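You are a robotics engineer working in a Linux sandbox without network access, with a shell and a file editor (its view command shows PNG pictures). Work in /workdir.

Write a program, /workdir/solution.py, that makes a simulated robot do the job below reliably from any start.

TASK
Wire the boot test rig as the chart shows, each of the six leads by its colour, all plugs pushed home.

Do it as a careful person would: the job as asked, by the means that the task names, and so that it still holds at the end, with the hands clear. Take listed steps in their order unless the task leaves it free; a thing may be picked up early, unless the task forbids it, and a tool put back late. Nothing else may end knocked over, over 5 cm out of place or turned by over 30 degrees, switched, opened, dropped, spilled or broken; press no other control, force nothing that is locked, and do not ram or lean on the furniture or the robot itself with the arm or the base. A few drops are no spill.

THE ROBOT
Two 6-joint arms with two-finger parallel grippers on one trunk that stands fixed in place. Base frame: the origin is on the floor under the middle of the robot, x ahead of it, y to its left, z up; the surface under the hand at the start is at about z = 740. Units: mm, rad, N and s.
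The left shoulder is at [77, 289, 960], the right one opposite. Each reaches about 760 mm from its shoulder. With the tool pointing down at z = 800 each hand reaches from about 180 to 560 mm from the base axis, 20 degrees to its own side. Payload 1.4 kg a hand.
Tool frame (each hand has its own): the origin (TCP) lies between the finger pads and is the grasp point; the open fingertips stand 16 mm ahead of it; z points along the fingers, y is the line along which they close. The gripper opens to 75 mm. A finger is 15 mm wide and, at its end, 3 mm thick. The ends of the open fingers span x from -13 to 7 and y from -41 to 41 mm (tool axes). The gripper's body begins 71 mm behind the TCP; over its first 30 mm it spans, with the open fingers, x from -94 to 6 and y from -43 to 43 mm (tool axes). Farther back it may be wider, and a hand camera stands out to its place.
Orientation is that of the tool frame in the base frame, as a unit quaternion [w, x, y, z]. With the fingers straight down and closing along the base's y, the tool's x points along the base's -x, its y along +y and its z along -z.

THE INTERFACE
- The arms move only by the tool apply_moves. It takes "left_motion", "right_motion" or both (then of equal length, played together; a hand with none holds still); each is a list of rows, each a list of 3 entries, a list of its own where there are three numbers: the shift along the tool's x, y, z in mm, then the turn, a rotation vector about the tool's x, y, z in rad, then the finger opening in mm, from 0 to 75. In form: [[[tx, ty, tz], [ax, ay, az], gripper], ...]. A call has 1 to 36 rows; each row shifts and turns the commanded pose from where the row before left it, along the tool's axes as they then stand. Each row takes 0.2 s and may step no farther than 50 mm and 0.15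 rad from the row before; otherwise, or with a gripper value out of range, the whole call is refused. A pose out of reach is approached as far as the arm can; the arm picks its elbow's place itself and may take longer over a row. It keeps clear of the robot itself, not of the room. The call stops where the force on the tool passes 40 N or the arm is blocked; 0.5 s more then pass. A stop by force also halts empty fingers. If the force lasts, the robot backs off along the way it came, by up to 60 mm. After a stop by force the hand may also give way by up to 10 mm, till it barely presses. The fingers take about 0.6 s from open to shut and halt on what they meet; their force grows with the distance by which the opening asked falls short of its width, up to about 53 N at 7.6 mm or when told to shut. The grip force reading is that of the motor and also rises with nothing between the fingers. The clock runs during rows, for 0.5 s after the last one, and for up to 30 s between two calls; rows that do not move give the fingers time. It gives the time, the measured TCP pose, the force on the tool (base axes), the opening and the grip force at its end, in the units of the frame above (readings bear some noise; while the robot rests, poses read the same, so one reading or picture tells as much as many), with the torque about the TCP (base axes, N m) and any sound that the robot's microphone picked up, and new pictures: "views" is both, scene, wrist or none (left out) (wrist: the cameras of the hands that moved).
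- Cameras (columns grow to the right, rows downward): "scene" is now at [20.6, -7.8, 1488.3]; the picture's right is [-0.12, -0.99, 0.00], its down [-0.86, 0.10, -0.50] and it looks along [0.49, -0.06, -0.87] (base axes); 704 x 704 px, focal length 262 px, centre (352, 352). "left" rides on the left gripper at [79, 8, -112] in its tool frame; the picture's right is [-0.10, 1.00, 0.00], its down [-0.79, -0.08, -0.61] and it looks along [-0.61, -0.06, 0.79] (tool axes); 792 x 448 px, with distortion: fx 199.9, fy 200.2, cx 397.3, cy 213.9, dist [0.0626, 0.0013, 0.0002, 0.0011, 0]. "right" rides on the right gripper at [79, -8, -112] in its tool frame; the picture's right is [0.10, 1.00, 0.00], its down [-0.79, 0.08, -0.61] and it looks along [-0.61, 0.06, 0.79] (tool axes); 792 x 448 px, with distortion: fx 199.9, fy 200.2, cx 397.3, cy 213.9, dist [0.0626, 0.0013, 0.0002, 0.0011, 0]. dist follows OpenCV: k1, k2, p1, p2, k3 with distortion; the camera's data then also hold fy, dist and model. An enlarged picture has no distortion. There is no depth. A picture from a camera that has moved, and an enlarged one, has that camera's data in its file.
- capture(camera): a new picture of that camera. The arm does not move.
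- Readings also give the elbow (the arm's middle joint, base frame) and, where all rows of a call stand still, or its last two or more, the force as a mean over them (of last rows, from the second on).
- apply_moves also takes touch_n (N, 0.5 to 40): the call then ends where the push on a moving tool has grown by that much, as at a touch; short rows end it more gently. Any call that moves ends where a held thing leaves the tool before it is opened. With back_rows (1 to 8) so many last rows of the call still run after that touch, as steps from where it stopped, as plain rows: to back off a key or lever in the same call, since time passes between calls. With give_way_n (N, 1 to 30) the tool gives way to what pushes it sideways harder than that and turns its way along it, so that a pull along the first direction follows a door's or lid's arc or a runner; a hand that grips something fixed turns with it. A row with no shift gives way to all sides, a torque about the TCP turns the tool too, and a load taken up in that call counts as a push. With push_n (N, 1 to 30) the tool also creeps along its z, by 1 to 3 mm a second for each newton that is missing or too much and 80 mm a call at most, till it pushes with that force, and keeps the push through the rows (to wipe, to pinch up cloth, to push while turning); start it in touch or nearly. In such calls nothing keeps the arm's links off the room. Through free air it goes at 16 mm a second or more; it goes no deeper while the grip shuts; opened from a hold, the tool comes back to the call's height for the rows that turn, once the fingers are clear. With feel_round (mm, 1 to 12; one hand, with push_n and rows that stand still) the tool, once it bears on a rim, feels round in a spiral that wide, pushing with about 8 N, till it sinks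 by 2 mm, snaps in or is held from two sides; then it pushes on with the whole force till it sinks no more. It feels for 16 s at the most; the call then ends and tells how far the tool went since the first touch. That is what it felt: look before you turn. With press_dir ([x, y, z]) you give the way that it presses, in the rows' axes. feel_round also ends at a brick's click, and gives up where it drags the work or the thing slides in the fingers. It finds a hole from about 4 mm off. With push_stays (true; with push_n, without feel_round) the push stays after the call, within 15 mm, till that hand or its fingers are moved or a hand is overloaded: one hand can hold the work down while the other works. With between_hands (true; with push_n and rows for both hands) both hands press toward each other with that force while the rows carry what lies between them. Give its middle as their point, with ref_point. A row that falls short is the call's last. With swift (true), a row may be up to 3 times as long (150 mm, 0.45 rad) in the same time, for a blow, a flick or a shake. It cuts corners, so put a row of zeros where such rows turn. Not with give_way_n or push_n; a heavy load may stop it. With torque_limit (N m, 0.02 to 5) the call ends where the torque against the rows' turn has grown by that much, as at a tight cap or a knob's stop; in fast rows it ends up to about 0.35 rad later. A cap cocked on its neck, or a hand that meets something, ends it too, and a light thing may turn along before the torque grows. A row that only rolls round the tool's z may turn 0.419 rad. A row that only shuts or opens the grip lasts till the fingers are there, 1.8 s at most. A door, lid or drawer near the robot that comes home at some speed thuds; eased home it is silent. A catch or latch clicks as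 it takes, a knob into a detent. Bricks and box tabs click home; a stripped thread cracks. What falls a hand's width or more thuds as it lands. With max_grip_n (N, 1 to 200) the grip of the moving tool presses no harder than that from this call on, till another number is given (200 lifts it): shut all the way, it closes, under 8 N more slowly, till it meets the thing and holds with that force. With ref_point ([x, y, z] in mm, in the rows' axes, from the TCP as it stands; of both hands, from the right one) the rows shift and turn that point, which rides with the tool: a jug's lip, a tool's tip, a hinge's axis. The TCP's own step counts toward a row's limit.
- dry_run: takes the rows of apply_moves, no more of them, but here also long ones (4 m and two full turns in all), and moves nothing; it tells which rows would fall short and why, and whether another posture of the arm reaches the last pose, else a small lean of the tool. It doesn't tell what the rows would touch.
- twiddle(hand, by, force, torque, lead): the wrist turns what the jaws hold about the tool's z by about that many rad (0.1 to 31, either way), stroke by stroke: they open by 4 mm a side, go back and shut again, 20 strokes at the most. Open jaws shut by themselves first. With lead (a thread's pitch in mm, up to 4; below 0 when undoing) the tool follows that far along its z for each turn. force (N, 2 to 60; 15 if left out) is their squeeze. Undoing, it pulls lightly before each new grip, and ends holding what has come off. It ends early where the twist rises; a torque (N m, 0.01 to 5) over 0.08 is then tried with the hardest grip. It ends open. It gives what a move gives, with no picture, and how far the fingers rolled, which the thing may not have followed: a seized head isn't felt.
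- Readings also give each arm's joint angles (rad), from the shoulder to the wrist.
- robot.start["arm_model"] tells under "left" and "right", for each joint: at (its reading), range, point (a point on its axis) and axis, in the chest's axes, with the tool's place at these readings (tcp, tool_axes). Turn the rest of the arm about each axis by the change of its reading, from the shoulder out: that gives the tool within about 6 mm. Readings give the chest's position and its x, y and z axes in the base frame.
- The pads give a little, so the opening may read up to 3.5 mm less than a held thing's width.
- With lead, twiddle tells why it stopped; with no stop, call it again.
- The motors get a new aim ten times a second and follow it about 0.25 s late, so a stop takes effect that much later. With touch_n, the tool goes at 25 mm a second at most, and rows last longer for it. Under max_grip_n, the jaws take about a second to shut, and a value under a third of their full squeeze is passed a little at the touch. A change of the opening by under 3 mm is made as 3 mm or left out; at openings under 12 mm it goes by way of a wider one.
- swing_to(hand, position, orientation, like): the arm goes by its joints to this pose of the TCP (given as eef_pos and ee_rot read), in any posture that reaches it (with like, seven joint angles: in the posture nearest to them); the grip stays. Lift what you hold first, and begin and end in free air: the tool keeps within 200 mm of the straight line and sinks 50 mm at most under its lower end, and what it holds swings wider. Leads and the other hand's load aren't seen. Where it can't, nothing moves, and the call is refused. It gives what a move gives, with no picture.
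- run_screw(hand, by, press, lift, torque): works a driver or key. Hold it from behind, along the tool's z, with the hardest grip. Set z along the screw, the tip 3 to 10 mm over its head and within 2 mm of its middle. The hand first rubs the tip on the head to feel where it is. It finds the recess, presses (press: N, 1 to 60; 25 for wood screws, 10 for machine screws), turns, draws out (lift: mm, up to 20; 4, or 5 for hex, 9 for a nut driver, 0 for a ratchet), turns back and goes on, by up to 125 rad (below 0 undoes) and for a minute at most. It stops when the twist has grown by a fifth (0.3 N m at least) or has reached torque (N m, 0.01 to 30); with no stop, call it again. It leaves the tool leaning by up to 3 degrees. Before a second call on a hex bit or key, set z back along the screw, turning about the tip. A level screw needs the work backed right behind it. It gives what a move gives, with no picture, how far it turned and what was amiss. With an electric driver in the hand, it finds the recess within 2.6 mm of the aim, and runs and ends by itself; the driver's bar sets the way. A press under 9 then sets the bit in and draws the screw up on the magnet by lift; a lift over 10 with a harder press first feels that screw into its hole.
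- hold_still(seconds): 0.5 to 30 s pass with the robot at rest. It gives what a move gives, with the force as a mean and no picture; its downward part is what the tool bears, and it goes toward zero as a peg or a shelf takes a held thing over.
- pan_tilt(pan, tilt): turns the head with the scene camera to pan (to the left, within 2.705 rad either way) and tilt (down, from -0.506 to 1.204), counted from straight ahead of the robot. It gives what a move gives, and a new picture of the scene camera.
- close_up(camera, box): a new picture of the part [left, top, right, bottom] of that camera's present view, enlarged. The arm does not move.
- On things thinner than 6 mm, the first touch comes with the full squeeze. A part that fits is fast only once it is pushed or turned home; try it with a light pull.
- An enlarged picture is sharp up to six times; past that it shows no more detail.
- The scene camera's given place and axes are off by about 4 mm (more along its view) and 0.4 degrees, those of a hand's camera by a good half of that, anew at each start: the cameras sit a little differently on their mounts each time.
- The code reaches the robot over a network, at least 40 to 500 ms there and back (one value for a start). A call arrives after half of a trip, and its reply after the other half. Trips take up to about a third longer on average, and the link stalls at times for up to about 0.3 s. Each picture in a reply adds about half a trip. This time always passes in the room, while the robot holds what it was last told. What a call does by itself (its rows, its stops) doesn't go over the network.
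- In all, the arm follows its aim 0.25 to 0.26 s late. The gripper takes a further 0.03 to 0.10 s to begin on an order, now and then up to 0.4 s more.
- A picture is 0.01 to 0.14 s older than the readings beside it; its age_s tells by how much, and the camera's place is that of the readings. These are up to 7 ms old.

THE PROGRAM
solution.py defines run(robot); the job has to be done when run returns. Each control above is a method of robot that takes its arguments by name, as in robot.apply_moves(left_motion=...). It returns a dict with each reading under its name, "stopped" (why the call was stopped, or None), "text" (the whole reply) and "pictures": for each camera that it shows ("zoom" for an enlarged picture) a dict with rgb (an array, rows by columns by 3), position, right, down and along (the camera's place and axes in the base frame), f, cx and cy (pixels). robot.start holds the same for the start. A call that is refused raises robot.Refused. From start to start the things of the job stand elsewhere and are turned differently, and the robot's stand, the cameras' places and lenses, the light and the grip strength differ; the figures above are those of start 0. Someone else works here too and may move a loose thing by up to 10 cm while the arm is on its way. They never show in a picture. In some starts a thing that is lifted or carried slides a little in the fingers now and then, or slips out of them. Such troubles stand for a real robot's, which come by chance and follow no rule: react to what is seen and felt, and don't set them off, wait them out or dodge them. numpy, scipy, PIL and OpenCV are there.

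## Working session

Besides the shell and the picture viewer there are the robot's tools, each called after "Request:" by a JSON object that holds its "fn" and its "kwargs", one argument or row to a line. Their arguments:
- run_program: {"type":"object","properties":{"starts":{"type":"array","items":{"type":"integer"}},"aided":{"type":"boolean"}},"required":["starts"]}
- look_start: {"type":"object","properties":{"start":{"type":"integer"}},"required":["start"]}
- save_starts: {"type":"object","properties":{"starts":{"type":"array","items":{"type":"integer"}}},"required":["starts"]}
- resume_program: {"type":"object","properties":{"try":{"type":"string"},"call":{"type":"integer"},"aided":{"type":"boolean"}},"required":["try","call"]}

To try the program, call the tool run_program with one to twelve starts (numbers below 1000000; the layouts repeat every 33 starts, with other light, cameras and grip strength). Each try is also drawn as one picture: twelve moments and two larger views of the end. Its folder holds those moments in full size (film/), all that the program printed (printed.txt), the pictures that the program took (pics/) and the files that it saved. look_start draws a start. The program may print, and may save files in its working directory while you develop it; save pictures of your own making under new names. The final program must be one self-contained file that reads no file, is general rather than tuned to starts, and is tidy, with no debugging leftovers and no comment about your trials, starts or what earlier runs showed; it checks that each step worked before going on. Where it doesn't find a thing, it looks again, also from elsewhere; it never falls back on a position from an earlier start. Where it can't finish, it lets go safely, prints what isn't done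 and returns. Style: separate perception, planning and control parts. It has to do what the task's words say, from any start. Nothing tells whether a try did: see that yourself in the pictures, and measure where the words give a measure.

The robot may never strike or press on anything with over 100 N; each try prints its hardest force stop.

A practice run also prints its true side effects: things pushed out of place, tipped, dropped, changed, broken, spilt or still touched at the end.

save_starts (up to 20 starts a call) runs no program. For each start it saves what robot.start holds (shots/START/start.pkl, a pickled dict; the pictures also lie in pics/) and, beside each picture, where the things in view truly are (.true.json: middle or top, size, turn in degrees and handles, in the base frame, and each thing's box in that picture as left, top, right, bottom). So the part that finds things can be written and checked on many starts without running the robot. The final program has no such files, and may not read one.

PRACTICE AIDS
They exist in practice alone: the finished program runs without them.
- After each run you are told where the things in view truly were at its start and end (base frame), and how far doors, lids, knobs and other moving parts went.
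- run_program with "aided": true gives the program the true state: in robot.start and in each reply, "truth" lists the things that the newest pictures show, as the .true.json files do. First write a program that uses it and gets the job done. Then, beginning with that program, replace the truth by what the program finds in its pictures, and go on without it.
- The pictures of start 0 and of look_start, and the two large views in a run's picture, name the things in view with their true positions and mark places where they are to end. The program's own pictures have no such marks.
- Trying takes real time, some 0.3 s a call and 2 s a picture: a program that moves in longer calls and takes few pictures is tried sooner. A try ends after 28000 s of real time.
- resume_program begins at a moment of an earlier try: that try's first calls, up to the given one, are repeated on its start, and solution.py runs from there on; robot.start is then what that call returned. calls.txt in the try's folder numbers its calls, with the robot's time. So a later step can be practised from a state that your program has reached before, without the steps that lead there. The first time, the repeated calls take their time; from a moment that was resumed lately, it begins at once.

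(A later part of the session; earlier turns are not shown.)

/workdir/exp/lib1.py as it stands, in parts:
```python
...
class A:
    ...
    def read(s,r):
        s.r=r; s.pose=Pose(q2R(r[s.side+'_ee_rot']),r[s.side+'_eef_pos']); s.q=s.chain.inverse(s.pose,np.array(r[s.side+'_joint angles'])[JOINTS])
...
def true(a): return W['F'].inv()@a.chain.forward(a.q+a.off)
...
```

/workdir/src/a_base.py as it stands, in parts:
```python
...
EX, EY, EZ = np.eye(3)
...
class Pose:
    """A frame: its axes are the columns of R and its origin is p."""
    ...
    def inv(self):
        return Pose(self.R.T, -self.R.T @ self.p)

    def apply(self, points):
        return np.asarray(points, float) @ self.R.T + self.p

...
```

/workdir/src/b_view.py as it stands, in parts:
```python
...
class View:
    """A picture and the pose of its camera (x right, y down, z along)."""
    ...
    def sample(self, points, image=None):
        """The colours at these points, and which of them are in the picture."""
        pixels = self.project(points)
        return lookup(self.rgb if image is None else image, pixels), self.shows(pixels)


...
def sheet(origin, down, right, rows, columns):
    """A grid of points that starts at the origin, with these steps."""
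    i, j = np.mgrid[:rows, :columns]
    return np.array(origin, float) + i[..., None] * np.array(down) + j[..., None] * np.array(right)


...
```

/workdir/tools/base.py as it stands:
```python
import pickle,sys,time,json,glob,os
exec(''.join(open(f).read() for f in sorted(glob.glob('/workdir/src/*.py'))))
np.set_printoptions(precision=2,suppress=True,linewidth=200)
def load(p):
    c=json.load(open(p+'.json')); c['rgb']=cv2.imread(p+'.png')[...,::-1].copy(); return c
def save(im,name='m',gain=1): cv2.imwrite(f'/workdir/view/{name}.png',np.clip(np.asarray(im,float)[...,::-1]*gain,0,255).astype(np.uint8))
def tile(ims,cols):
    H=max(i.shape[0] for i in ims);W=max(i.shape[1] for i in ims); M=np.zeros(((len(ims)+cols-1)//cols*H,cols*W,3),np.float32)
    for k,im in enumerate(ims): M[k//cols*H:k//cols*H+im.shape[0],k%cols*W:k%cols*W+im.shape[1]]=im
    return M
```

Request:
{"fn": "run_program", "kwargs": {
  "starts": [0,6,10,14,15,18,21,22,25,28,29,30]
}}

```text
start 0: the program ran to its end; ended at 16 s after 12 calls; force stops 0; side effects: none; picture: runs/014_start0/film.png
truly, at the start (base frame, mm): red lead middle [319.0, 253.0, 744.0]; red plug middle [395.0, 315.0, 746.0], turned -68.0 degrees; red plug middle [417.0, 259.0, 746.0], turned -70.0 degrees; black lead middle [295.0, 204.0, 743.0]; black plug middle [394.0, 197.0, 746.0], turned -110.0 degrees; black plug middle [372.0, 142.0, 746.0], turned -112.0 degrees; yellow lead middle [337.0, 38.0, 742.0]; yellow plug middle [433.0, 58.0, 746.0], turned -96.0 degrees; yellow plug middle [427.0, -2.0, 746.0], turned -96.0 degrees; white lead middle [336.0, -83.0, 742.0]; white plug middle [424.0, -46.0, 746.0], turned -86.0 degrees; white plug middle [428.0, -106.0, 746.0], turned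 -86.0 degrees; blue lead middle [270.0, -268.0, 742.0]; blue plug middle [354.0, -223.0, 744.0], turned -80.0 degrees; blue plug middle [365.0, -282.0, 744.0], turned -80.0 degrees; green lead middle [290.0, -416.0, 742.0]
truly, at the end (base frame, mm): red lead middle [319.0, 253.0, 744.0]; red plug middle [395.0, 315.0, 746.0], turned -68.0 degrees; red plug middle [417.0, 259.0, 746.0], turned -70.0 degrees; black lead middle [295.0, 204.0, 743.0]; black plug middle [394.0, 197.0, 746.0], turned -110.0 degrees; black plug middle [372.0, 142.0, 746.0], turned -112.0 degrees; yellow lead middle [337.0, 38.0, 742.0]; yellow plug middle [433.0, 58.0, 746.0], turned -96.0 degrees; yellow plug middle [427.0, -2.0, 746.0], turned -96.0 degrees; white lead middle [336.0, -83.0, 742.0]; white plug middle [424.0, -46.0, 746.0], turned -86.0 degrees; white plug middle [428.0, -106.0, 746.0], turned -86.0 degrees; blue lead middle [270.0, -268.0, 742.0]; blue plug middle [354.0, -223.0, 744.0], turned -80.0 degrees; blue plug middle [365.0, -282.0, 744.0], turned -80.0 degrees; green lead middle [290.0, -416.0, 742.0]
[ 360.16  305.55 1071.69] [ 11.08  -7.76 -23.22  10.64  -6.94  -4.  ] [[ -6. -23. -11. -14. -11. -11.]
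 [  6.  23.  11.  14.  11.  11.]]
[ 361.31  304.43 1073.53] [  7.46  -6.86 -17.76  12.15  -7.77  -5.41] 3.8
[ 361.02 -297.87 1072.82] [ -8.38  -6.64 -20.62  12.7  -12.31 -16.44] [[ -6. -23. -11. -14. -11. -11.]
 [  6.  23.  11.  14.  11.  11.]]
[ 361.11 -298.1  1073.12] [ -7.79  -7.45 -18.52  11.42 -11.79 -13.91] 7.7
True [490.32 -34.99 740.  ] -0.0005165557097592136

start 6: the program ran to its end; ended at 10 s after 12 calls; force stops 0; side effects: none; picture: runs/014_start6/film.png
truly, at the start (base frame, mm): red lead middle [280.0, 244.0, 742.0]; red plug middle [376.0, 263.0, 746.0], turned -96.0 degrees; red plug middle [370.0, 204.0, 746.0], turned -96.0 degrees; black lead middle [315.0, 97.0, 743.0]; black plug middle [397.0, 151.0, 746.0], turned -74.0 degrees; black plug middle [414.0, 93.0, 746.0], turned -75.0 degrees; yellow lead middle [398.0, 91.0, 742.0]; yellow plug middle [495.0, 100.0, 746.0], turned -102.0 degrees; yellow plug middle [482.0, 42.0, 746.0], turned -102.0 degrees; white lead middle [318.0, -104.0, 742.0]; white plug middle [402.0, -59.0, 746.0], turned -80.0 degrees; white plug middle [413.0, -118.0, 746.0], turned -80.0 degrees; blue lead middle [354.0, -202.0, 742.0]; blue plug middle [446.0, -177.0, 744.0], turned -93.0 degrees; blue plug middle [443.0, -237.0, 744.0], turned -93.0 degrees; green lead middle [376.0, -313.0, 742.0]
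truly, at the end (base frame, mm): red lead middle [280.0, 244.0, 742.0]; red plug middle [376.0, 263.0, 746.0], turned -96.0 degrees; red plug middle [370.0, 204.0, 746.0], turned -96.0 degrees; black lead middle [315.0, 97.0, 743.0]; black plug middle [397.0, 151.0, 746.0], turned -74.0 degrees; black plug middle [414.0, 93.0, 746.0], turned -75.0 degrees; yellow lead middle [398.0, 91.0, 742.0]; yellow plug middle [495.0, 100.0, 746.0], turned -102.0 degrees; yellow plug middle [482.0, 42.0, 746.0], turned -102.0 degrees; white lead middle [318.0, -104.0, 742.0]; white plug middle [402.0, -59.0, 746.0], turned -80.0 degrees; white plug middle [413.0, -118.0, 746.0], turned -80.0 degrees; blue lead middle [354.0, -202.0, 742.0]; blue plug middle [446.0, -177.0, 744.0], turned -93.0 degrees; blue plug middle [443.0, -237.0, 744.0], turned -93.0 degrees; green lead middle [376.0, -313.0, 742.0]
[ 362.57  300.98 1072.97] [ -0.61 -12.61 -13.62  11.75  -9.08  -5.15] [[ -6. -23. -11. -14. -11. -11.]
 [  6.  23.  11.  14.  11.  11.]]
[ 362.57  300.76 1072.97] [ -0.95 -12.61 -13.62  11.75  -9.2   -5.48] 3.2
[ 356.13 -302.07 1079.48] [  2.5    2.28  -2.37 -12.38  -4.13  -2.88] [[ -6. -23. -11. -14. -11. -11.]
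 [  6.  23.  11.  14.  11.  11.]]
[ 356.14 -301.73 1079.48] [  1.69   2.28  -2.37 -12.38  -4.06  -1.68] 6.5
True [541.   -41.04 740.  ] -0.001836758782492781

start 10: the program ran to its end; ended at 10 s after 12 calls; force stops 0; side effects: none; picture: runs/014_start10/film.png
truly, at the start (base frame, mm): red lead middle [256.0, 233.0, 742.0]; red plug middle [347.0, 268.0, 746.0], turned -87.0 degrees; red plug middle [350.0, 208.0, 746.0], turned -87.0 degrees; black lead middle [405.0, 268.0, 742.0]; black plug middle [491.0, 304.0, 746.0], turned -85.0 degrees; black plug middle [496.0, 244.0, 746.0], turned -85.0 degrees; yellow lead middle [318.0, 75.0, 742.0]; yellow plug middle [416.0, 67.0, 746.0], turned -112.0 degrees; yellow plug middle [393.0, 12.0, 746.0], turned -112.0 degrees; white lead middle [334.0, -74.0, 742.0]; white plug middle [428.0, -57.0, 746.0], turned -99.0 degrees; white plug middle [419.0, -117.0, 746.0], turned -99.0 degrees; blue lead middle [384.0, -144.0, 742.0]; blue plug middle [483.0, -153.0, 744.0], turned -126.0 degrees; blue plug middle [448.0, -202.0, 744.0], turned -126.0 degrees; green lead middle [348.0, -307.0, 742.0]
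truly, at the end (base frame, mm): red lead middle [256.0, 233.0, 742.0]; red plug middle [347.0, 268.0, 746.0], turned -87.0 degrees; red plug middle [350.0, 208.0, 746.0], turned -87.0 degrees; black lead middle [405.0, 268.0, 742.0]; black plug middle [491.0, 304.0, 746.0], turned -85.0 degrees; black plug middle [496.0, 244.0, 746.0], turned -85.0 degrees; yellow lead middle [318.0, 75.0, 742.0]; yellow plug middle [416.0, 67.0, 746.0], turned -112.0 degrees; yellow plug middle [393.0, 12.0, 746.0], turned -112.0 degrees; white lead middle [334.0, -74.0, 742.0]; white plug middle [428.0, -57.0, 746.0], turned -99.0 degrees; white plug middle [419.0, -117.0, 746.0], turned -99.0 degrees; blue lead middle [384.0, -144.0, 742.0]; blue plug middle [483.0, -153.0, 744.0], turned -126.0 degrees; blue plug middle [448.0, -202.0, 744.0], turned -126.0 degrees; green lead middle [348.0, -307.0, 742.0]
[ 360.95  299.94 1074.22] [ -3.33  -8.68 -12.6    6.75 -12.63 -11.34] [[ -6. -23. -11. -14. -11. -11.]
 [  6.  23.  11.  14.  11.  11.]]
[ 361.06  299.94 1074.12] [ -3.33  -8.91 -12.78   7.17 -12.63 -11.33] 3.0
[ 355.45 -300.05 1073.67] [  3.44   0.22 -22.44  -4.46  12.26   9.54] [[ -6. -23. -11. -14. -11. -11.]
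 [  6.  23.  11.  14.  11.  11.]]
[ 355.45 -300.06 1073.67] [  3.56   0.23 -22.45  -4.44  11.97   7.68] 6.1
True [540.48  18.53 740.  ] -0.0038943209639944127

start 14: the program ran to its end; ended at 10 s after 12 calls; force stops 0; side effects: none; picture: runs/014_start14/film.png
truly, at the start (base frame, mm): red lead middle [297.0, 361.0, 744.0]; red plug middle [378.0, 421.0, 746.0], turned -71.0 degrees; red plug middle [392.0, 364.0, 746.0], turned -70.0 degrees; black lead middle [328.0, 296.0, 744.0]; black plug middle [424.0, 323.0, 746.0], turned -91.0 degrees; black plug middle [420.0, 262.0, 746.0], turned -92.0 degrees; yellow lead middle [393.0, 136.0, 742.0]; yellow plug middle [491.0, 143.0, 746.0], turned -103.0 degrees; yellow plug middle [478.0, 85.0, 746.0], turned -103.0 degrees; white lead middle [365.0, -7.0, 744.0]; white plug middle [459.0, 7.0, 746.0], turned -102.0 degrees; white plug middle [447.0, -59.0, 748.0], turned -104.0 degrees; blue lead middle [410.0, -79.0, 742.0]; blue plug middle [502.0, -106.0, 744.0], turned -125.0 degrees; blue plug middle [467.0, -156.0, 744.0], turned -125.0 degrees; green lead middle [432.0, -391.0, 742.0]
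truly, at the end (base frame, mm): red lead middle [297.0, 361.0, 744.0]; red plug middle [378.0, 421.0, 746.0], turned -71.0 degrees; red plug middle [392.0, 364.0, 746.0], turned -70.0 degrees; black lead middle [328.0, 296.0, 744.0]; black plug middle [424.0, 323.0, 746.0], turned -91.0 degrees; black plug middle [420.0, 262.0, 746.0], turned -92.0 degrees; yellow lead middle [393.0, 136.0, 742.0]; yellow plug middle [491.0, 143.0, 746.0], turned -103.0 degrees; yellow plug middle [478.0, 85.0, 746.0], turned -103.0 degrees; white lead middle [365.0, -7.0, 744.0]; white plug middle [459.0, 7.0, 746.0], turned -102.0 degrees; white plug middle [447.0, -59.0, 748.0], turned -104.0 degrees; blue lead middle [410.0, -79.0, 742.0]; blue plug middle [502.0, -106.0, 744.0], turned -125.0 degrees; blue plug middle [467.0, -156.0, 744.0], turned -125.0 degrees; green lead middle [432.0, -391.0, 742.0]
[ 367.06  304.22 1076.22] [  6.51 -31.28  19.84   0.95  -7.74  -4.33] [[ -6. -23. -11. -14. -11. -11.]
 [  6.  23.  11.  14.  11.  11.]]
[ 363.52  302.7  1078.72] [  2.13 -15.52  12.05  -0.78  -8.19  -2.53] 2.9
[ 361.66 -301.58 1080.89] [ 8.41  4.63 -3.49 10.63 13.17  8.04] [[ -6. -23. -11. -14. -11. -11.]
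 [  6.  23.  11.  14.  11.  11.]]
[ 361.56 -301.46 1080.9 ] [ 8.06  5.02 -3.89 10.64 13.04  7.71] 5.9
True [545.14  62.22 740.  ] -0.006455692177302392

start 15: the program ran to its end; ended at 10 s after 12 calls; force stops 0; side effects: none; picture: runs/014_start15/film.png
truly, at the start (base frame, mm): red lead middle [316.0, 355.0, 742.0]; red plug middle [410.0, 326.0, 746.0], turned -124.0 degrees; red plug middle [374.0, 276.0, 746.0], turned -126.0 degrees; black lead middle [402.0, 283.0, 742.0]; black plug middle [497.0, 306.0, 746.0], turned -94.0 degrees; black plug middle [493.0, 247.0, 746.0], turned -94.0 degrees; yellow lead middle [342.0, 68.0, 742.0]; yellow plug middle [434.0, 101.0, 746.0], turned -88.0 degrees; yellow plug middle [436.0, 41.0, 746.0], turned -88.0 degrees; white lead middle [314.0, -39.0, 742.0]; white plug middle [409.0, -38.0, 746.0], turned -108.0 degrees; white plug middle [391.0, -95.0, 746.0], turned -108.0 degrees; blue lead middle [361.0, -254.0, 742.0]; blue plug middle [431.0, -190.0, 744.0], turned -66.0 degrees; blue plug middle [456.0, -244.0, 744.0], turned -66.0 degrees; green lead middle [365.0, -354.0, 742.0]
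truly, at the end (base frame, mm): red lead middle [316.0, 355.0, 742.0]; red plug middle [410.0, 326.0, 746.0], turned -124.0 degrees; red plug middle [374.0, 276.0, 746.0], turned -126.0 degrees; black lead middle [402.0, 283.0, 742.0]; black plug middle [497.0, 306.0, 746.0], turned -94.0 degrees; black plug middle [493.0, 247.0, 746.0], turned -94.0 degrees; yellow lead middle [342.0, 68.0, 742.0]; yellow plug middle [434.0, 101.0, 746.0], turned -88.0 degrees; yellow plug middle [436.0, 41.0, 746.0], turned -88.0 degrees; white lead middle [314.0, -39.0, 742.0]; white plug middle [409.0, -38.0, 746.0], turned -108.0 degrees; white plug middle [391.0, -95.0, 746.0], turned -108.0 degrees; blue lead middle [361.0, -254.0, 742.0]; blue plug middle [431.0, -190.0, 744.0], turned -66.0 degrees; blue plug middle [456.0, -244.0, 744.0], turned -66.0 degrees; green lead middle [365.0, -354.0, 742.0]
[ 363.7   301.54 1072.92] [  0.29 -16.84  -9.21  11.57  -9.46  -8.25] [[ -6. -23. -11. -14. -11. -11.]
 [  6.  23.  11.  14.  11.  11.]]
[ 363.7   301.54 1072.92] [  0.29 -16.84  -9.21  11.57  -9.46  -8.25] 3.2
[ 353.32 -300.28 1074.65] [  3.76  -2.04 -14.69 -18.2   13.25  15.82] [[ -6. -23. -11. -14. -11. -11.]
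 [  6.  23.  11.  14.  11.  11.]]
[ 354.43 -300.86 1074.78] [  4.58   0.1  -17.34 -11.42  10.96  12.93] 6.2
True [547.1  16.5 740. ] -0.0042574796371827655

start 18: the program ran to its end; ended at 11 s after 12 calls; force stops 0; side effects: none; picture: runs/014_start18/film.png
truly, at the start (base frame, mm): red lead middle [377.0, 420.0, 742.0]; red plug middle [475.0, 422.0, 746.0], turned -106.0 degrees; red plug middle [458.0, 365.0, 746.0], turned -106.0 degrees; black lead middle [366.0, 238.0, 742.0]; black plug middle [463.0, 254.0, 746.0], turned -99.0 degrees; black plug middle [454.0, 194.0, 746.0], turned -99.0 degrees; yellow lead middle [330.0, 40.0, 743.0]; yellow plug middle [372.0, 122.0, 746.0], turned -52.0 degrees; yellow plug middle [439.0, 61.0, 746.0], turned -66.0 degrees; white lead middle [328.0, 15.0, 743.0]; white plug middle [422.0, 0.0, 746.0], turned -116.0 degrees; white plug middle [395.0, -53.0, 746.0], turned -118.0 degrees; blue lead middle [396.0, -203.0, 742.0]; blue plug middle [473.0, -147.0, 744.0], turned -72.0 degrees; blue plug middle [492.0, -204.0, 744.0], turned -72.0 degrees; green lead middle [361.0, -338.0, 742.0]
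truly, at the end (base frame, mm): red lead middle [377.0, 420.0, 742.0]; red plug middle [475.0, 422.0, 746.0], turned -106.0 degrees; red plug middle [458.0, 365.0, 746.0], turned -106.0 degrees; black lead middle [366.0, 238.0, 742.0]; black plug middle [463.0, 254.0, 746.0], turned -99.0 degrees; black plug middle [454.0, 194.0, 746.0], turned -99.0 degrees; yellow lead middle [330.0, 40.0, 743.0]; yellow plug middle [372.0, 122.0, 746.0], turned -52.0 degrees; yellow plug middle [439.0, 61.0, 746.0], turned -66.0 degrees; white lead middle [328.0, 15.0, 743.0]; white plug middle [422.0, 0.0, 746.0], turned -116.0 degrees; white plug middle [395.0, -53.0, 746.0], turned -118.0 degrees; blue lead middle [396.0, -203.0, 742.0]; blue plug middle [473.0, -147.0, 744.0], turned -72.0 degrees; blue plug middle [492.0, -204.0, 744.0], turned -72.0 degrees; green lead middle [361.0, -338.0, 742.0]
[ 357.02  304.85 1072.1 ] [  6.32 -22.06  -2.38 -20.25 -11.47  -2.03] [[ -6. -23. -11. -14. -11. -11.]
 [  6.  23.  11.  14.  11.  11.]]
[ 357.59  302.51 1071.91] [  0.54 -21.73  -3.83 -17.19 -12.61  -3.58] 3.1
[ 363.29 -302.95 1075.05] [  3.88 -16.92  -0.47   4.91  -6.31  -5.19] [[ -6. -23. -11. -14. -11. -11.]
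 [  6.  23.  11.  14.  11.  11.]]
[ 363.3  -302.41 1075.05] [  2.39 -16.91  -0.48   4.91  -6.47  -4.62] 6.4
True [546.7   18.22 740.  ] -0.0038669791691412275

start 21: the program ran to its end; ended at 13 s after 12 calls; force stops 0; side effects: none; picture: runs/014_start21/film.png
truly, at the start (base frame, mm): red lead middle [319.0, 431.0, 742.0]; red plug middle [416.0, 418.0, 746.0], turned -115.0 degrees; red plug middle [390.0, 364.0, 746.0], turned -115.0 degrees; black lead middle [393.0, 221.0, 742.0]; black plug middle [487.0, 247.0, 746.0], turned -90.0 degrees; black plug middle [487.0, 187.0, 746.0], turned -90.0 degrees; yellow lead middle [315.0, 164.0, 742.0]; yellow plug middle [412.0, 179.0, 746.0], turned -99.0 degrees; yellow plug middle [403.0, 120.0, 746.0], turned -99.0 degrees; white lead middle [373.0, -28.0, 742.0]; white plug middle [447.0, 32.0, 746.0], turned -69.0 degrees; white plug middle [468.0, -24.0, 746.0], turned -69.0 degrees; blue lead middle [328.0, -121.0, 743.0]; blue plug middle [421.0, -141.0, 744.0], turned -120.0 degrees; blue plug middle [391.0, -192.0, 745.0], turned -121.0 degrees; green lead middle [399.0, -202.0, 742.0]
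truly, at the end (base frame, mm): red lead middle [319.0, 431.0, 742.0]; red plug middle [416.0, 418.0, 746.0], turned -115.0 degrees; red plug middle [390.0, 364.0, 746.0], turned -115.0 degrees; black lead middle [393.0, 221.0, 742.0]; black plug middle [487.0, 247.0, 746.0], turned -90.0 degrees; black plug middle [487.0, 187.0, 746.0], turned -90.0 degrees; yellow lead middle [315.0, 164.0, 742.0]; yellow plug middle [412.0, 179.0, 746.0], turned -99.0 degrees; yellow plug middle [403.0, 120.0, 746.0], turned -99.0 degrees; white lead middle [373.0, -28.0, 742.0]; white plug middle [447.0, 32.0, 746.0], turned -69.0 degrees; white plug middle [468.0, -24.0, 746.0], turned -69.0 degrees; blue lead middle [328.0, -121.0, 743.0]; blue plug middle [421.0, -141.0, 744.0], turned -120.0 degrees; blue plug middle [391.0, -192.0, 745.0], turned -121.0 degrees; green lead middle [399.0, -202.0, 742.0]
[ 363.24  296.23 1074.68] [ -6.88 -13.96  -5.62   9.1    1.31  -9.13] [[ -6. -23. -11. -14. -11. -11.]
 [  6.  23.  11.  14.  11.  11.]]
[ 363.13  296.12 1074.68] [ -7.23 -13.57  -6.02   9.11   1.19  -9.46] 3.1
[ 357.99 -300.46 1072.19] [ -4.12 -15.46 -10.61  -8.84 -16.02  -7.65] [[ -6. -23. -11. -14. -11. -11.]
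 [  6.  23.  11.  14.  11.  11.]]
[ 357.99 -300.26 1072.19] [ -3.63 -15.45 -10.61  -8.84 -13.9   -7.49] 6.9
True [549.2   75.99 740.  ] 0.0006142279782572884

start 22: the program ran to its end; ended at 9 s after 12 calls; force stops 0; side effects: none; picture: runs/014_start22/film.png
truly, at the start (base frame, mm): red lead middle [258.0, 320.0, 742.0]; red plug middle [333.0, 383.0, 746.0], turned -68.0 degrees; red plug middle [356.0, 327.0, 746.0], turned -68.0 degrees; black lead middle [382.0, 323.0, 742.0]; black plug middle [480.0, 329.0, 746.0], turned -104.0 degrees; black plug middle [466.0, 271.0, 746.0], turned -104.0 degrees; yellow lead middle [331.0, 131.0, 742.0]; yellow plug middle [428.0, 118.0, 746.0], turned -115.0 degrees; yellow plug middle [402.0, 64.0, 746.0], turned -115.0 degrees; white lead middle [361.0, -89.0, 744.0]; white plug middle [426.0, -20.0, 746.0], turned -62.0 degrees; white plug middle [455.0, -72.0, 746.0], turned -61.0 degrees; blue lead middle [320.0, -107.0, 743.0]; blue plug middle [414.0, -124.0, 745.0], turned -118.0 degrees; blue plug middle [385.0, -177.0, 744.0], turned -119.0 degrees; green lead middle [418.0, -392.0, 742.0]
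truly, at the end (base frame, mm): red lead middle [258.0, 320.0, 742.0]; red plug middle [333.0, 383.0, 746.0], turned -68.0 degrees; red plug middle [356.0, 327.0, 746.0], turned -68.0 degrees; black lead middle [382.0, 323.0, 742.0]; black plug middle [480.0, 329.0, 746.0], turned -104.0 degrees; black plug middle [466.0, 271.0, 746.0], turned -104.0 degrees; yellow lead middle [331.0, 131.0, 742.0]; yellow plug middle [428.0, 118.0, 746.0], turned -115.0 degrees; yellow plug middle [402.0, 64.0, 746.0], turned -115.0 degrees; white lead middle [361.0, -89.0, 744.0]; white plug middle [426.0, -20.0, 746.0], turned -62.0 degrees; white plug middle [455.0, -72.0, 746.0], turned -61.0 degrees; blue lead middle [320.0, -107.0, 743.0]; blue plug middle [414.0, -124.0, 745.0], turned -118.0 degrees; blue plug middle [385.0, -177.0, 744.0], turned -119.0 degrees; green lead middle [418.0, -392.0, 742.0]
[ 358.59  297.32 1077.06] [-11.62  -6.9   -2.17  -7.49 -14.67 -15.23] [[ -6. -23. -11. -14. -11. -11.]
 [  6.  23.  11.  14.  11.  11.]]
[ 358.39  298.21 1076.97] [ -8.93  -5.93  -3.61  -6.98 -13.46 -10.72] 3.0
[ 360.63 -298.97 1075.68] [  1.15   2.89 -20.99  15.8   11.28   5.26] [[ -6. -23. -11. -14. -11. -11.]
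 [  6.  23.  11.  14.  11.  11.]]
[ 360.8  -299.17 1076.79] [  1.5    2.38 -16.12  13.4   11.4    5.58] 6.0
True [550.14  60.96 740.  ] -0.0073004852464357076

start 25: the program ran to its end; ended at 10 s after 12 calls; force stops 0; side effects: none; picture: runs/014_start25/film.png
truly, at the start (base frame, mm): red lead middle [276.0, 493.0, 742.0]; red plug middle [371.0, 471.0, 746.0], turned -121.0 degrees; red plug middle [340.0, 420.0, 746.0], turned -121.0 degrees; black lead middle [343.0, 312.0, 742.0]; black plug middle [421.0, 372.0, 746.0], turned -70.0 degrees; black plug middle [441.0, 315.0, 746.0], turned -70.0 degrees; yellow lead middle [307.0, 218.0, 742.0]; yellow plug middle [399.0, 251.0, 746.0], turned -87.0 degrees; yellow plug middle [401.0, 191.0, 746.0], turned -87.0 degrees; white lead middle [343.0, -52.0, 742.0]; white plug middle [407.0, -31.0, 746.0], turned -63.0 degrees; white plug middle [435.0, -85.0, 746.0], turned -63.0 degrees; blue lead middle [253.0, -103.0, 742.0]; blue plug middle [342.0, -69.0, 744.0], turned -88.0 degrees; blue plug middle [345.0, -129.0, 744.0], turned -88.0 degrees; green lead middle [266.0, -182.0, 742.0]
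truly, at the end (base frame, mm): red lead middle [276.0, 493.0, 742.0]; red plug middle [371.0, 471.0, 746.0], turned -121.0 degrees; red plug middle [340.0, 420.0, 746.0], turned -121.0 degrees; black lead middle [343.0, 312.0, 742.0]; black plug middle [421.0, 372.0, 746.0], turned -70.0 degrees; black plug middle [441.0, 315.0, 746.0], turned -70.0 degrees; yellow lead middle [307.0, 218.0, 742.0]; yellow plug middle [399.0, 251.0, 746.0], turned -87.0 degrees; yellow plug middle [401.0, 191.0, 746.0], turned -87.0 degrees; white lead middle [343.0, -52.0, 742.0]; white plug middle [407.0, -31.0, 746.0], turned -63.0 degrees; white plug middle [435.0, -85.0, 746.0], turned -63.0 degrees; blue lead middle [253.0, -103.0, 742.0]; blue plug middle [342.0, -69.0, 744.0], turned -88.0 degrees; blue plug middle [345.0, -129.0, 744.0], turned -88.0 degrees; green lead middle [266.0, -182.0, 742.0]
[ 353.41  294.82 1075.07] [ -7.82  -0.71 -14.7  -17.04   6.8  -12.97] [[ -6. -23. -11. -14. -11. -11.]
 [  6.  23.  11.  14.  11.  11.]]
[ 354.03  295.17 1076.19] [ -5.57  -0.81 -10.49 -17.2    9.45 -11.15] 2.6
[ 362.55 -302.01 1077.57] [  0.36  -9.8    0.96   4.56 -11.11  -5.82] [[ -6. -23. -11. -14. -11. -11.]
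 [  6.  23.  11.  14.  11.  11.]]
[ 362.56 -302.07 1077.47] [ 1.7  -9.63  0.38  4.99 -6.71 -5.25] 6.4
True [489.93 113.39 740.  ] 0.00042344635929293596

start 28: the program ran to its end; ended at 9 s after 12 calls; force stops 0; side effects: none; picture: runs/014_start28/film.png
truly, at the start (base frame, mm): red lead middle [383.0, 402.0, 742.0]; red plug middle [478.0, 377.0, 746.0], turned -122.0 degrees; red plug middle [445.0, 327.0, 746.0], turned -122.0 degrees; black lead middle [292.0, 275.0, 743.0]; black plug middle [388.0, 249.0, 746.0], turned -123.0 degrees; black plug middle [354.0, 199.0, 746.0], turned -122.0 degrees; yellow lead middle [369.0, 213.0, 742.0]; yellow plug middle [467.0, 211.0, 746.0], turned -108.0 degrees; yellow plug middle [449.0, 154.0, 746.0], turned -108.0 degrees; white lead middle [402.0, -92.0, 742.0]; white plug middle [495.0, -72.0, 746.0], turned -96.0 degrees; white plug middle [489.0, -131.0, 746.0], turned -96.0 degrees; blue lead middle [317.0, -148.0, 742.0]; blue plug middle [412.0, -140.0, 744.0], turned -103.0 degrees; blue plug middle [398.0, -198.0, 744.0], turned -103.0 degrees; green lead middle [385.0, -316.0, 742.0]
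truly, at the end (base frame, mm): red lead middle [383.0, 402.0, 742.0]; red plug middle [478.0, 377.0, 746.0], turned -122.0 degrees; red plug middle [445.0, 327.0, 746.0], turned -122.0 degrees; black lead middle [292.0, 275.0, 743.0]; black plug middle [388.0, 249.0, 746.0], turned -123.0 degrees; black plug middle [354.0, 199.0, 746.0], turned -122.0 degrees; yellow lead middle [369.0, 213.0, 742.0]; yellow plug middle [467.0, 211.0, 746.0], turned -108.0 degrees; yellow plug middle [449.0, 154.0, 746.0], turned -108.0 degrees; white lead middle [402.0, -92.0, 742.0]; white plug middle [495.0, -72.0, 746.0], turned -96.0 degrees; white plug middle [489.0, -131.0, 746.0], turned -96.0 degrees; blue lead middle [317.0, -148.0, 742.0]; blue plug middle [412.0, -140.0, 744.0], turned -103.0 degrees; blue plug middle [398.0, -198.0, 744.0], turned -103.0 degrees; green lead middle [385.0, -316.0, 742.0]
[ 355.99  301.57 1070.22] [  0.39  -8.68 -25.58  -4.56  -9.31  -8.28] [[ -6. -23. -11. -14. -11. -11.]
 [  6.  23.  11.  14.  11.  11.]]
[ 357.52  301.04 1072.45] [ -0.46  -9.63 -16.4   -4.57  -9.3   -7.07] 3.0
[ 360.73 -299.51 1076.94] [  2.18  -1.82 -10.27   7.79  11.62   6.25] [[ -6. -23. -11. -14. -11. -11.]
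 [  6.  23.  11.  14.  11.  11.]]
[ 360.73 -299.81 1076.94] [  2.88  -1.82 -10.26   7.78  11.86   6.91] 5.9
True [540.46  67.65 740.  ] 0.004740465520404159

start 29: the program ran to its end; ended at 10 s after 12 calls; force stops 0; side effects: none; picture: runs/014_start29/film.png
truly, at the start (base frame, mm): red lead middle [312.0, 356.0, 742.0]; red plug middle [408.0, 337.0, 746.0], turned -119.0 degrees; red plug middle [379.0, 284.0, 746.0], turned -119.0 degrees; black lead middle [368.0, 220.0, 742.0]; black plug middle [466.0, 233.0, 746.0], turned -95.0 degrees; black plug middle [454.0, 179.0, 746.0], turned -101.0 degrees; yellow lead middle [361.0, 121.0, 742.0]; yellow plug middle [457.0, 102.0, 746.0], turned -118.0 degrees; yellow plug middle [429.0, 49.0, 746.0], turned -118.0 degrees; white lead middle [399.0, -128.0, 742.0]; white plug middle [483.0, -82.0, 746.0], turned -80.0 degrees; white plug middle [493.0, -141.0, 746.0], turned -80.0 degrees; blue lead middle [322.0, -158.0, 743.0]; blue plug middle [412.0, -126.0, 745.0], turned -89.0 degrees; blue plug middle [413.0, -187.0, 744.0], turned -89.0 degrees; green lead middle [391.0, -379.0, 742.0]
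truly, at the end (base frame, mm): red lead middle [312.0, 356.0, 742.0]; red plug middle [408.0, 337.0, 746.0], turned -119.0 degrees; red plug middle [379.0, 284.0, 746.0], turned -119.0 degrees; black lead middle [368.0, 220.0, 742.0]; black plug middle [466.0, 233.0, 746.0], turned -95.0 degrees; black plug middle [454.0, 179.0, 746.0], turned -101.0 degrees; yellow lead middle [361.0, 121.0, 742.0]; yellow plug middle [457.0, 102.0, 746.0], turned -118.0 degrees; yellow plug middle [429.0, 49.0, 746.0], turned -118.0 degrees; white lead middle [399.0, -128.0, 742.0]; white plug middle [483.0, -82.0, 746.0], turned -80.0 degrees; white plug middle [493.0, -141.0, 746.0], turned -80.0 degrees; blue lead middle [322.0, -158.0, 743.0]; blue plug middle [412.0, -126.0, 745.0], turned -89.0 degrees; blue plug middle [413.0, -187.0, 744.0], turned -89.0 degrees; green lead middle [391.0, -379.0, 742.0]
[ 353.47  297.45 1071.76] [-10.71  -6.06 -21.36 -15.51 -15.27 -22.51] [[ -6. -23. -11. -14. -11. -11.]
 [  6.  23.  11.  14.  11.  11.]]
[ 354.21  298.91 1072.48] [ -5.34  -5.82 -19.17 -13.86 -10.78 -11.75] 3.1
[ 364.71 -302.75 1072.14] [  2.47 -23.59  -4.45   9.62  -9.07  -8.18] [[ -6. -23. -11. -14. -11. -11.]
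 [  6.  23.  11.  14.  11.  11.]]
[ 363.99 -302.08 1072.69] [  1.71 -19.66  -6.76   9.99  -6.68  -5.27] 6.4
True [546.49  10.59 740.  ] -0.00476275682511748

start 30: the program ran to its end; ended at 15 s after 12 calls; force stops 0; side effects: none; picture: runs/014_start30/film.png
truly, at the start (base frame, mm): red lead middle [294.0, 297.0, 742.0]; red plug middle [390.0, 279.0, 746.0], turned -119.0 degrees; red plug middle [361.0, 226.0, 746.0], turned -119.0 degrees; black lead middle [387.0, 144.0, 742.0]; black plug middle [486.0, 144.0, 746.0], turned -108.0 degrees; black plug middle [467.0, 87.0, 746.0], turned -108.0 degrees; yellow lead middle [397.0, 2.0, 742.0]; yellow plug middle [493.0, 21.0, 746.0], turned -96.0 degrees; yellow plug middle [487.0, -39.0, 746.0], turned -96.0 degrees; white lead middle [324.0, -143.0, 743.0]; white plug middle [415.0, -114.0, 746.0], turned -91.0 degrees; white plug middle [414.0, -175.0, 746.0], turned -90.0 degrees; blue lead middle [396.0, -194.0, 742.0]; blue plug middle [488.0, -172.0, 744.0], turned -95.0 degrees; blue plug middle [483.0, -232.0, 744.0], turned -95.0 degrees; green lead middle [382.0, -273.0, 742.0]
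truly, at the end (base frame, mm): red lead middle [294.0, 297.0, 742.0]; red plug middle [390.0, 279.0, 746.0], turned -119.0 degrees; red plug middle [361.0, 226.0, 746.0], turned -119.0 degrees; black lead middle [387.0, 144.0, 742.0]; black plug middle [486.0, 144.0, 746.0], turned -108.0 degrees; black plug middle [467.0, 87.0, 746.0], turned -108.0 degrees; yellow lead middle [397.0, 2.0, 742.0]; yellow plug middle [493.0, 21.0, 746.0], turned -96.0 degrees; yellow plug middle [487.0, -39.0, 746.0], turned -96.0 degrees; white lead middle [324.0, -143.0, 743.0]; white plug middle [415.0, -114.0, 746.0], turned -91.0 degrees; white plug middle [414.0, -175.0, 746.0], turned -90.0 degrees; blue lead middle [396.0, -194.0, 742.0]; blue plug middle [488.0, -172.0, 744.0], turned -95.0 degrees; blue plug middle [483.0, -232.0, 744.0], turned -95.0 degrees; green lead middle [382.0, -273.0, 742.0]
[ 363.18  299.81 1072.52] [ -3.63 -16.31 -11.15  10.96 -12.7  -11.63] [[ -6. -23. -11. -14. -11. -11.]
 [  6.  23.  11.  14.  11.  11.]]
[ 362.96  299.93 1072.83] [ -3.4  -15.97 -10.24   9.72 -12.3   -9.44] 3.7
[ 361.53 -301.3  1077.2 ] [ -0.06 -14.     5.44  -3.95  -9.59  -8.57] [[ -6. -23. -11. -14. -11. -11.]
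 [  6.  23.  11.  14.  11.  11.]]
[ 361.75 -300.58 1076.9 ] [ -1.21 -14.3    4.46  -2.67  -9.63  -7.68] 7.3
True [542.02 -34.39 740.  ] -0.00046868159435302056
```

```bash
cd /workdir; cat >> tools/base.py <<'E'
def mkview(d):
    v=View.__new__(View); v.__dict__.update(d['view']); v.pose=Pose(*v.pose); v.reading=Pose(*v.reading); return v
def log(run): return pickle.load(open(f'/workdir/runs/{run}/log.pkl','rb'))
def truth(s):
    seen={}
    for c in('scene','left','right'):
        for t in json.load(open(f'/workdir/shots/{s}/pics/000_{c}.true.json'))['things']:
            if 'plug' in t['name']: seen[tuple(t['centre'])]=t
    return list(seen.values())
S12=[0, 6, 10, 14, 15, 18, 21, 22, 25, 28, 29, 30]
E
cat > tools/t15.py <<'E'
exec(open('tools/base.py').read())
ims=[]; tints={}
for s in S12:
    L=log(f'014_start{s}'); F=Pose(*L[0]['rig']); vs=[mkview(d) for d in L if d['tag']=='table']
    g=sheet((10,490,6),-EX,-EY,320,1000); im=np.zeros(g.shape,np.float32)
    for v in vs:
        c,ok=v.sample(g); im[ok]=c[ok]
    ims.append(cv2.resize(im,None,fx=0.85,fy=0.85,interpolation=cv2.INTER_AREA))
    bg=cv2.medianBlur(im.astype(np.uint8),51).astype(np.float32); t=np.log(im+8)-np.log(bg+8)
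    for p in truth(s):
        P=F.inv().apply(p['centre']); h=math.radians(p['yaw']+90); P[:2]-=5*np.array([math.cos(h),math.sin(h)])
        r,c=int(10-P[0]),int(490-P[1]); tints.setdefault(p['name'],[]).append(t[r-3:r+4,c-3:c+4].mean((0,1)))
    print(s,vs[0].size,bg[150,500])
for k,t in tints.items(): print(k,np.median(t,0),np.min(t,0),np.max(t,0))
save(tile(ims,2))
E
python tools/t15.py
```

```text
0 [704 704] [100. 108. 120.]
6 [704 704] [155. 159. 156.]
10 [704 704] [156. 164. 167.]
14 [704 704] [146. 146. 146.]
15 [704 704] [127. 135. 138.]
18 [704 704] [119. 134. 139.]
21 [704 704] [111. 111. 105.]
22 [704 704] [134. 137. 128.]
25 [704 704] [111. 117. 117.]
28 [704 704] [159. 163. 165.]
29 [704 704] [120. 132. 141.]
30 [704 704] [136. 144. 150.]
red plug [ 0.18 -0.66 -0.72] [-0.56 -0.87 -0.96] [ 0.29 -0.37 -0.4 ]
black plug [-0.74 -0.77 -0.76] [-0.99 -1.02 -1.02] [-0.3  -0.3  -0.29]
yellow plug [ 0.38  0.18 -0.91] [-0.31 -0.3  -1.07] [ 0.51  0.3  -0.18]
white plug [0.33 0.28 0.23] [-0.18 -0.18 -0.2 ] [0.45 0.41 0.35]
blue plug [-0.73 -0.33  0.15] [-0.8  -0.45 -0.31] [-0.1  -0.14  0.23]
```

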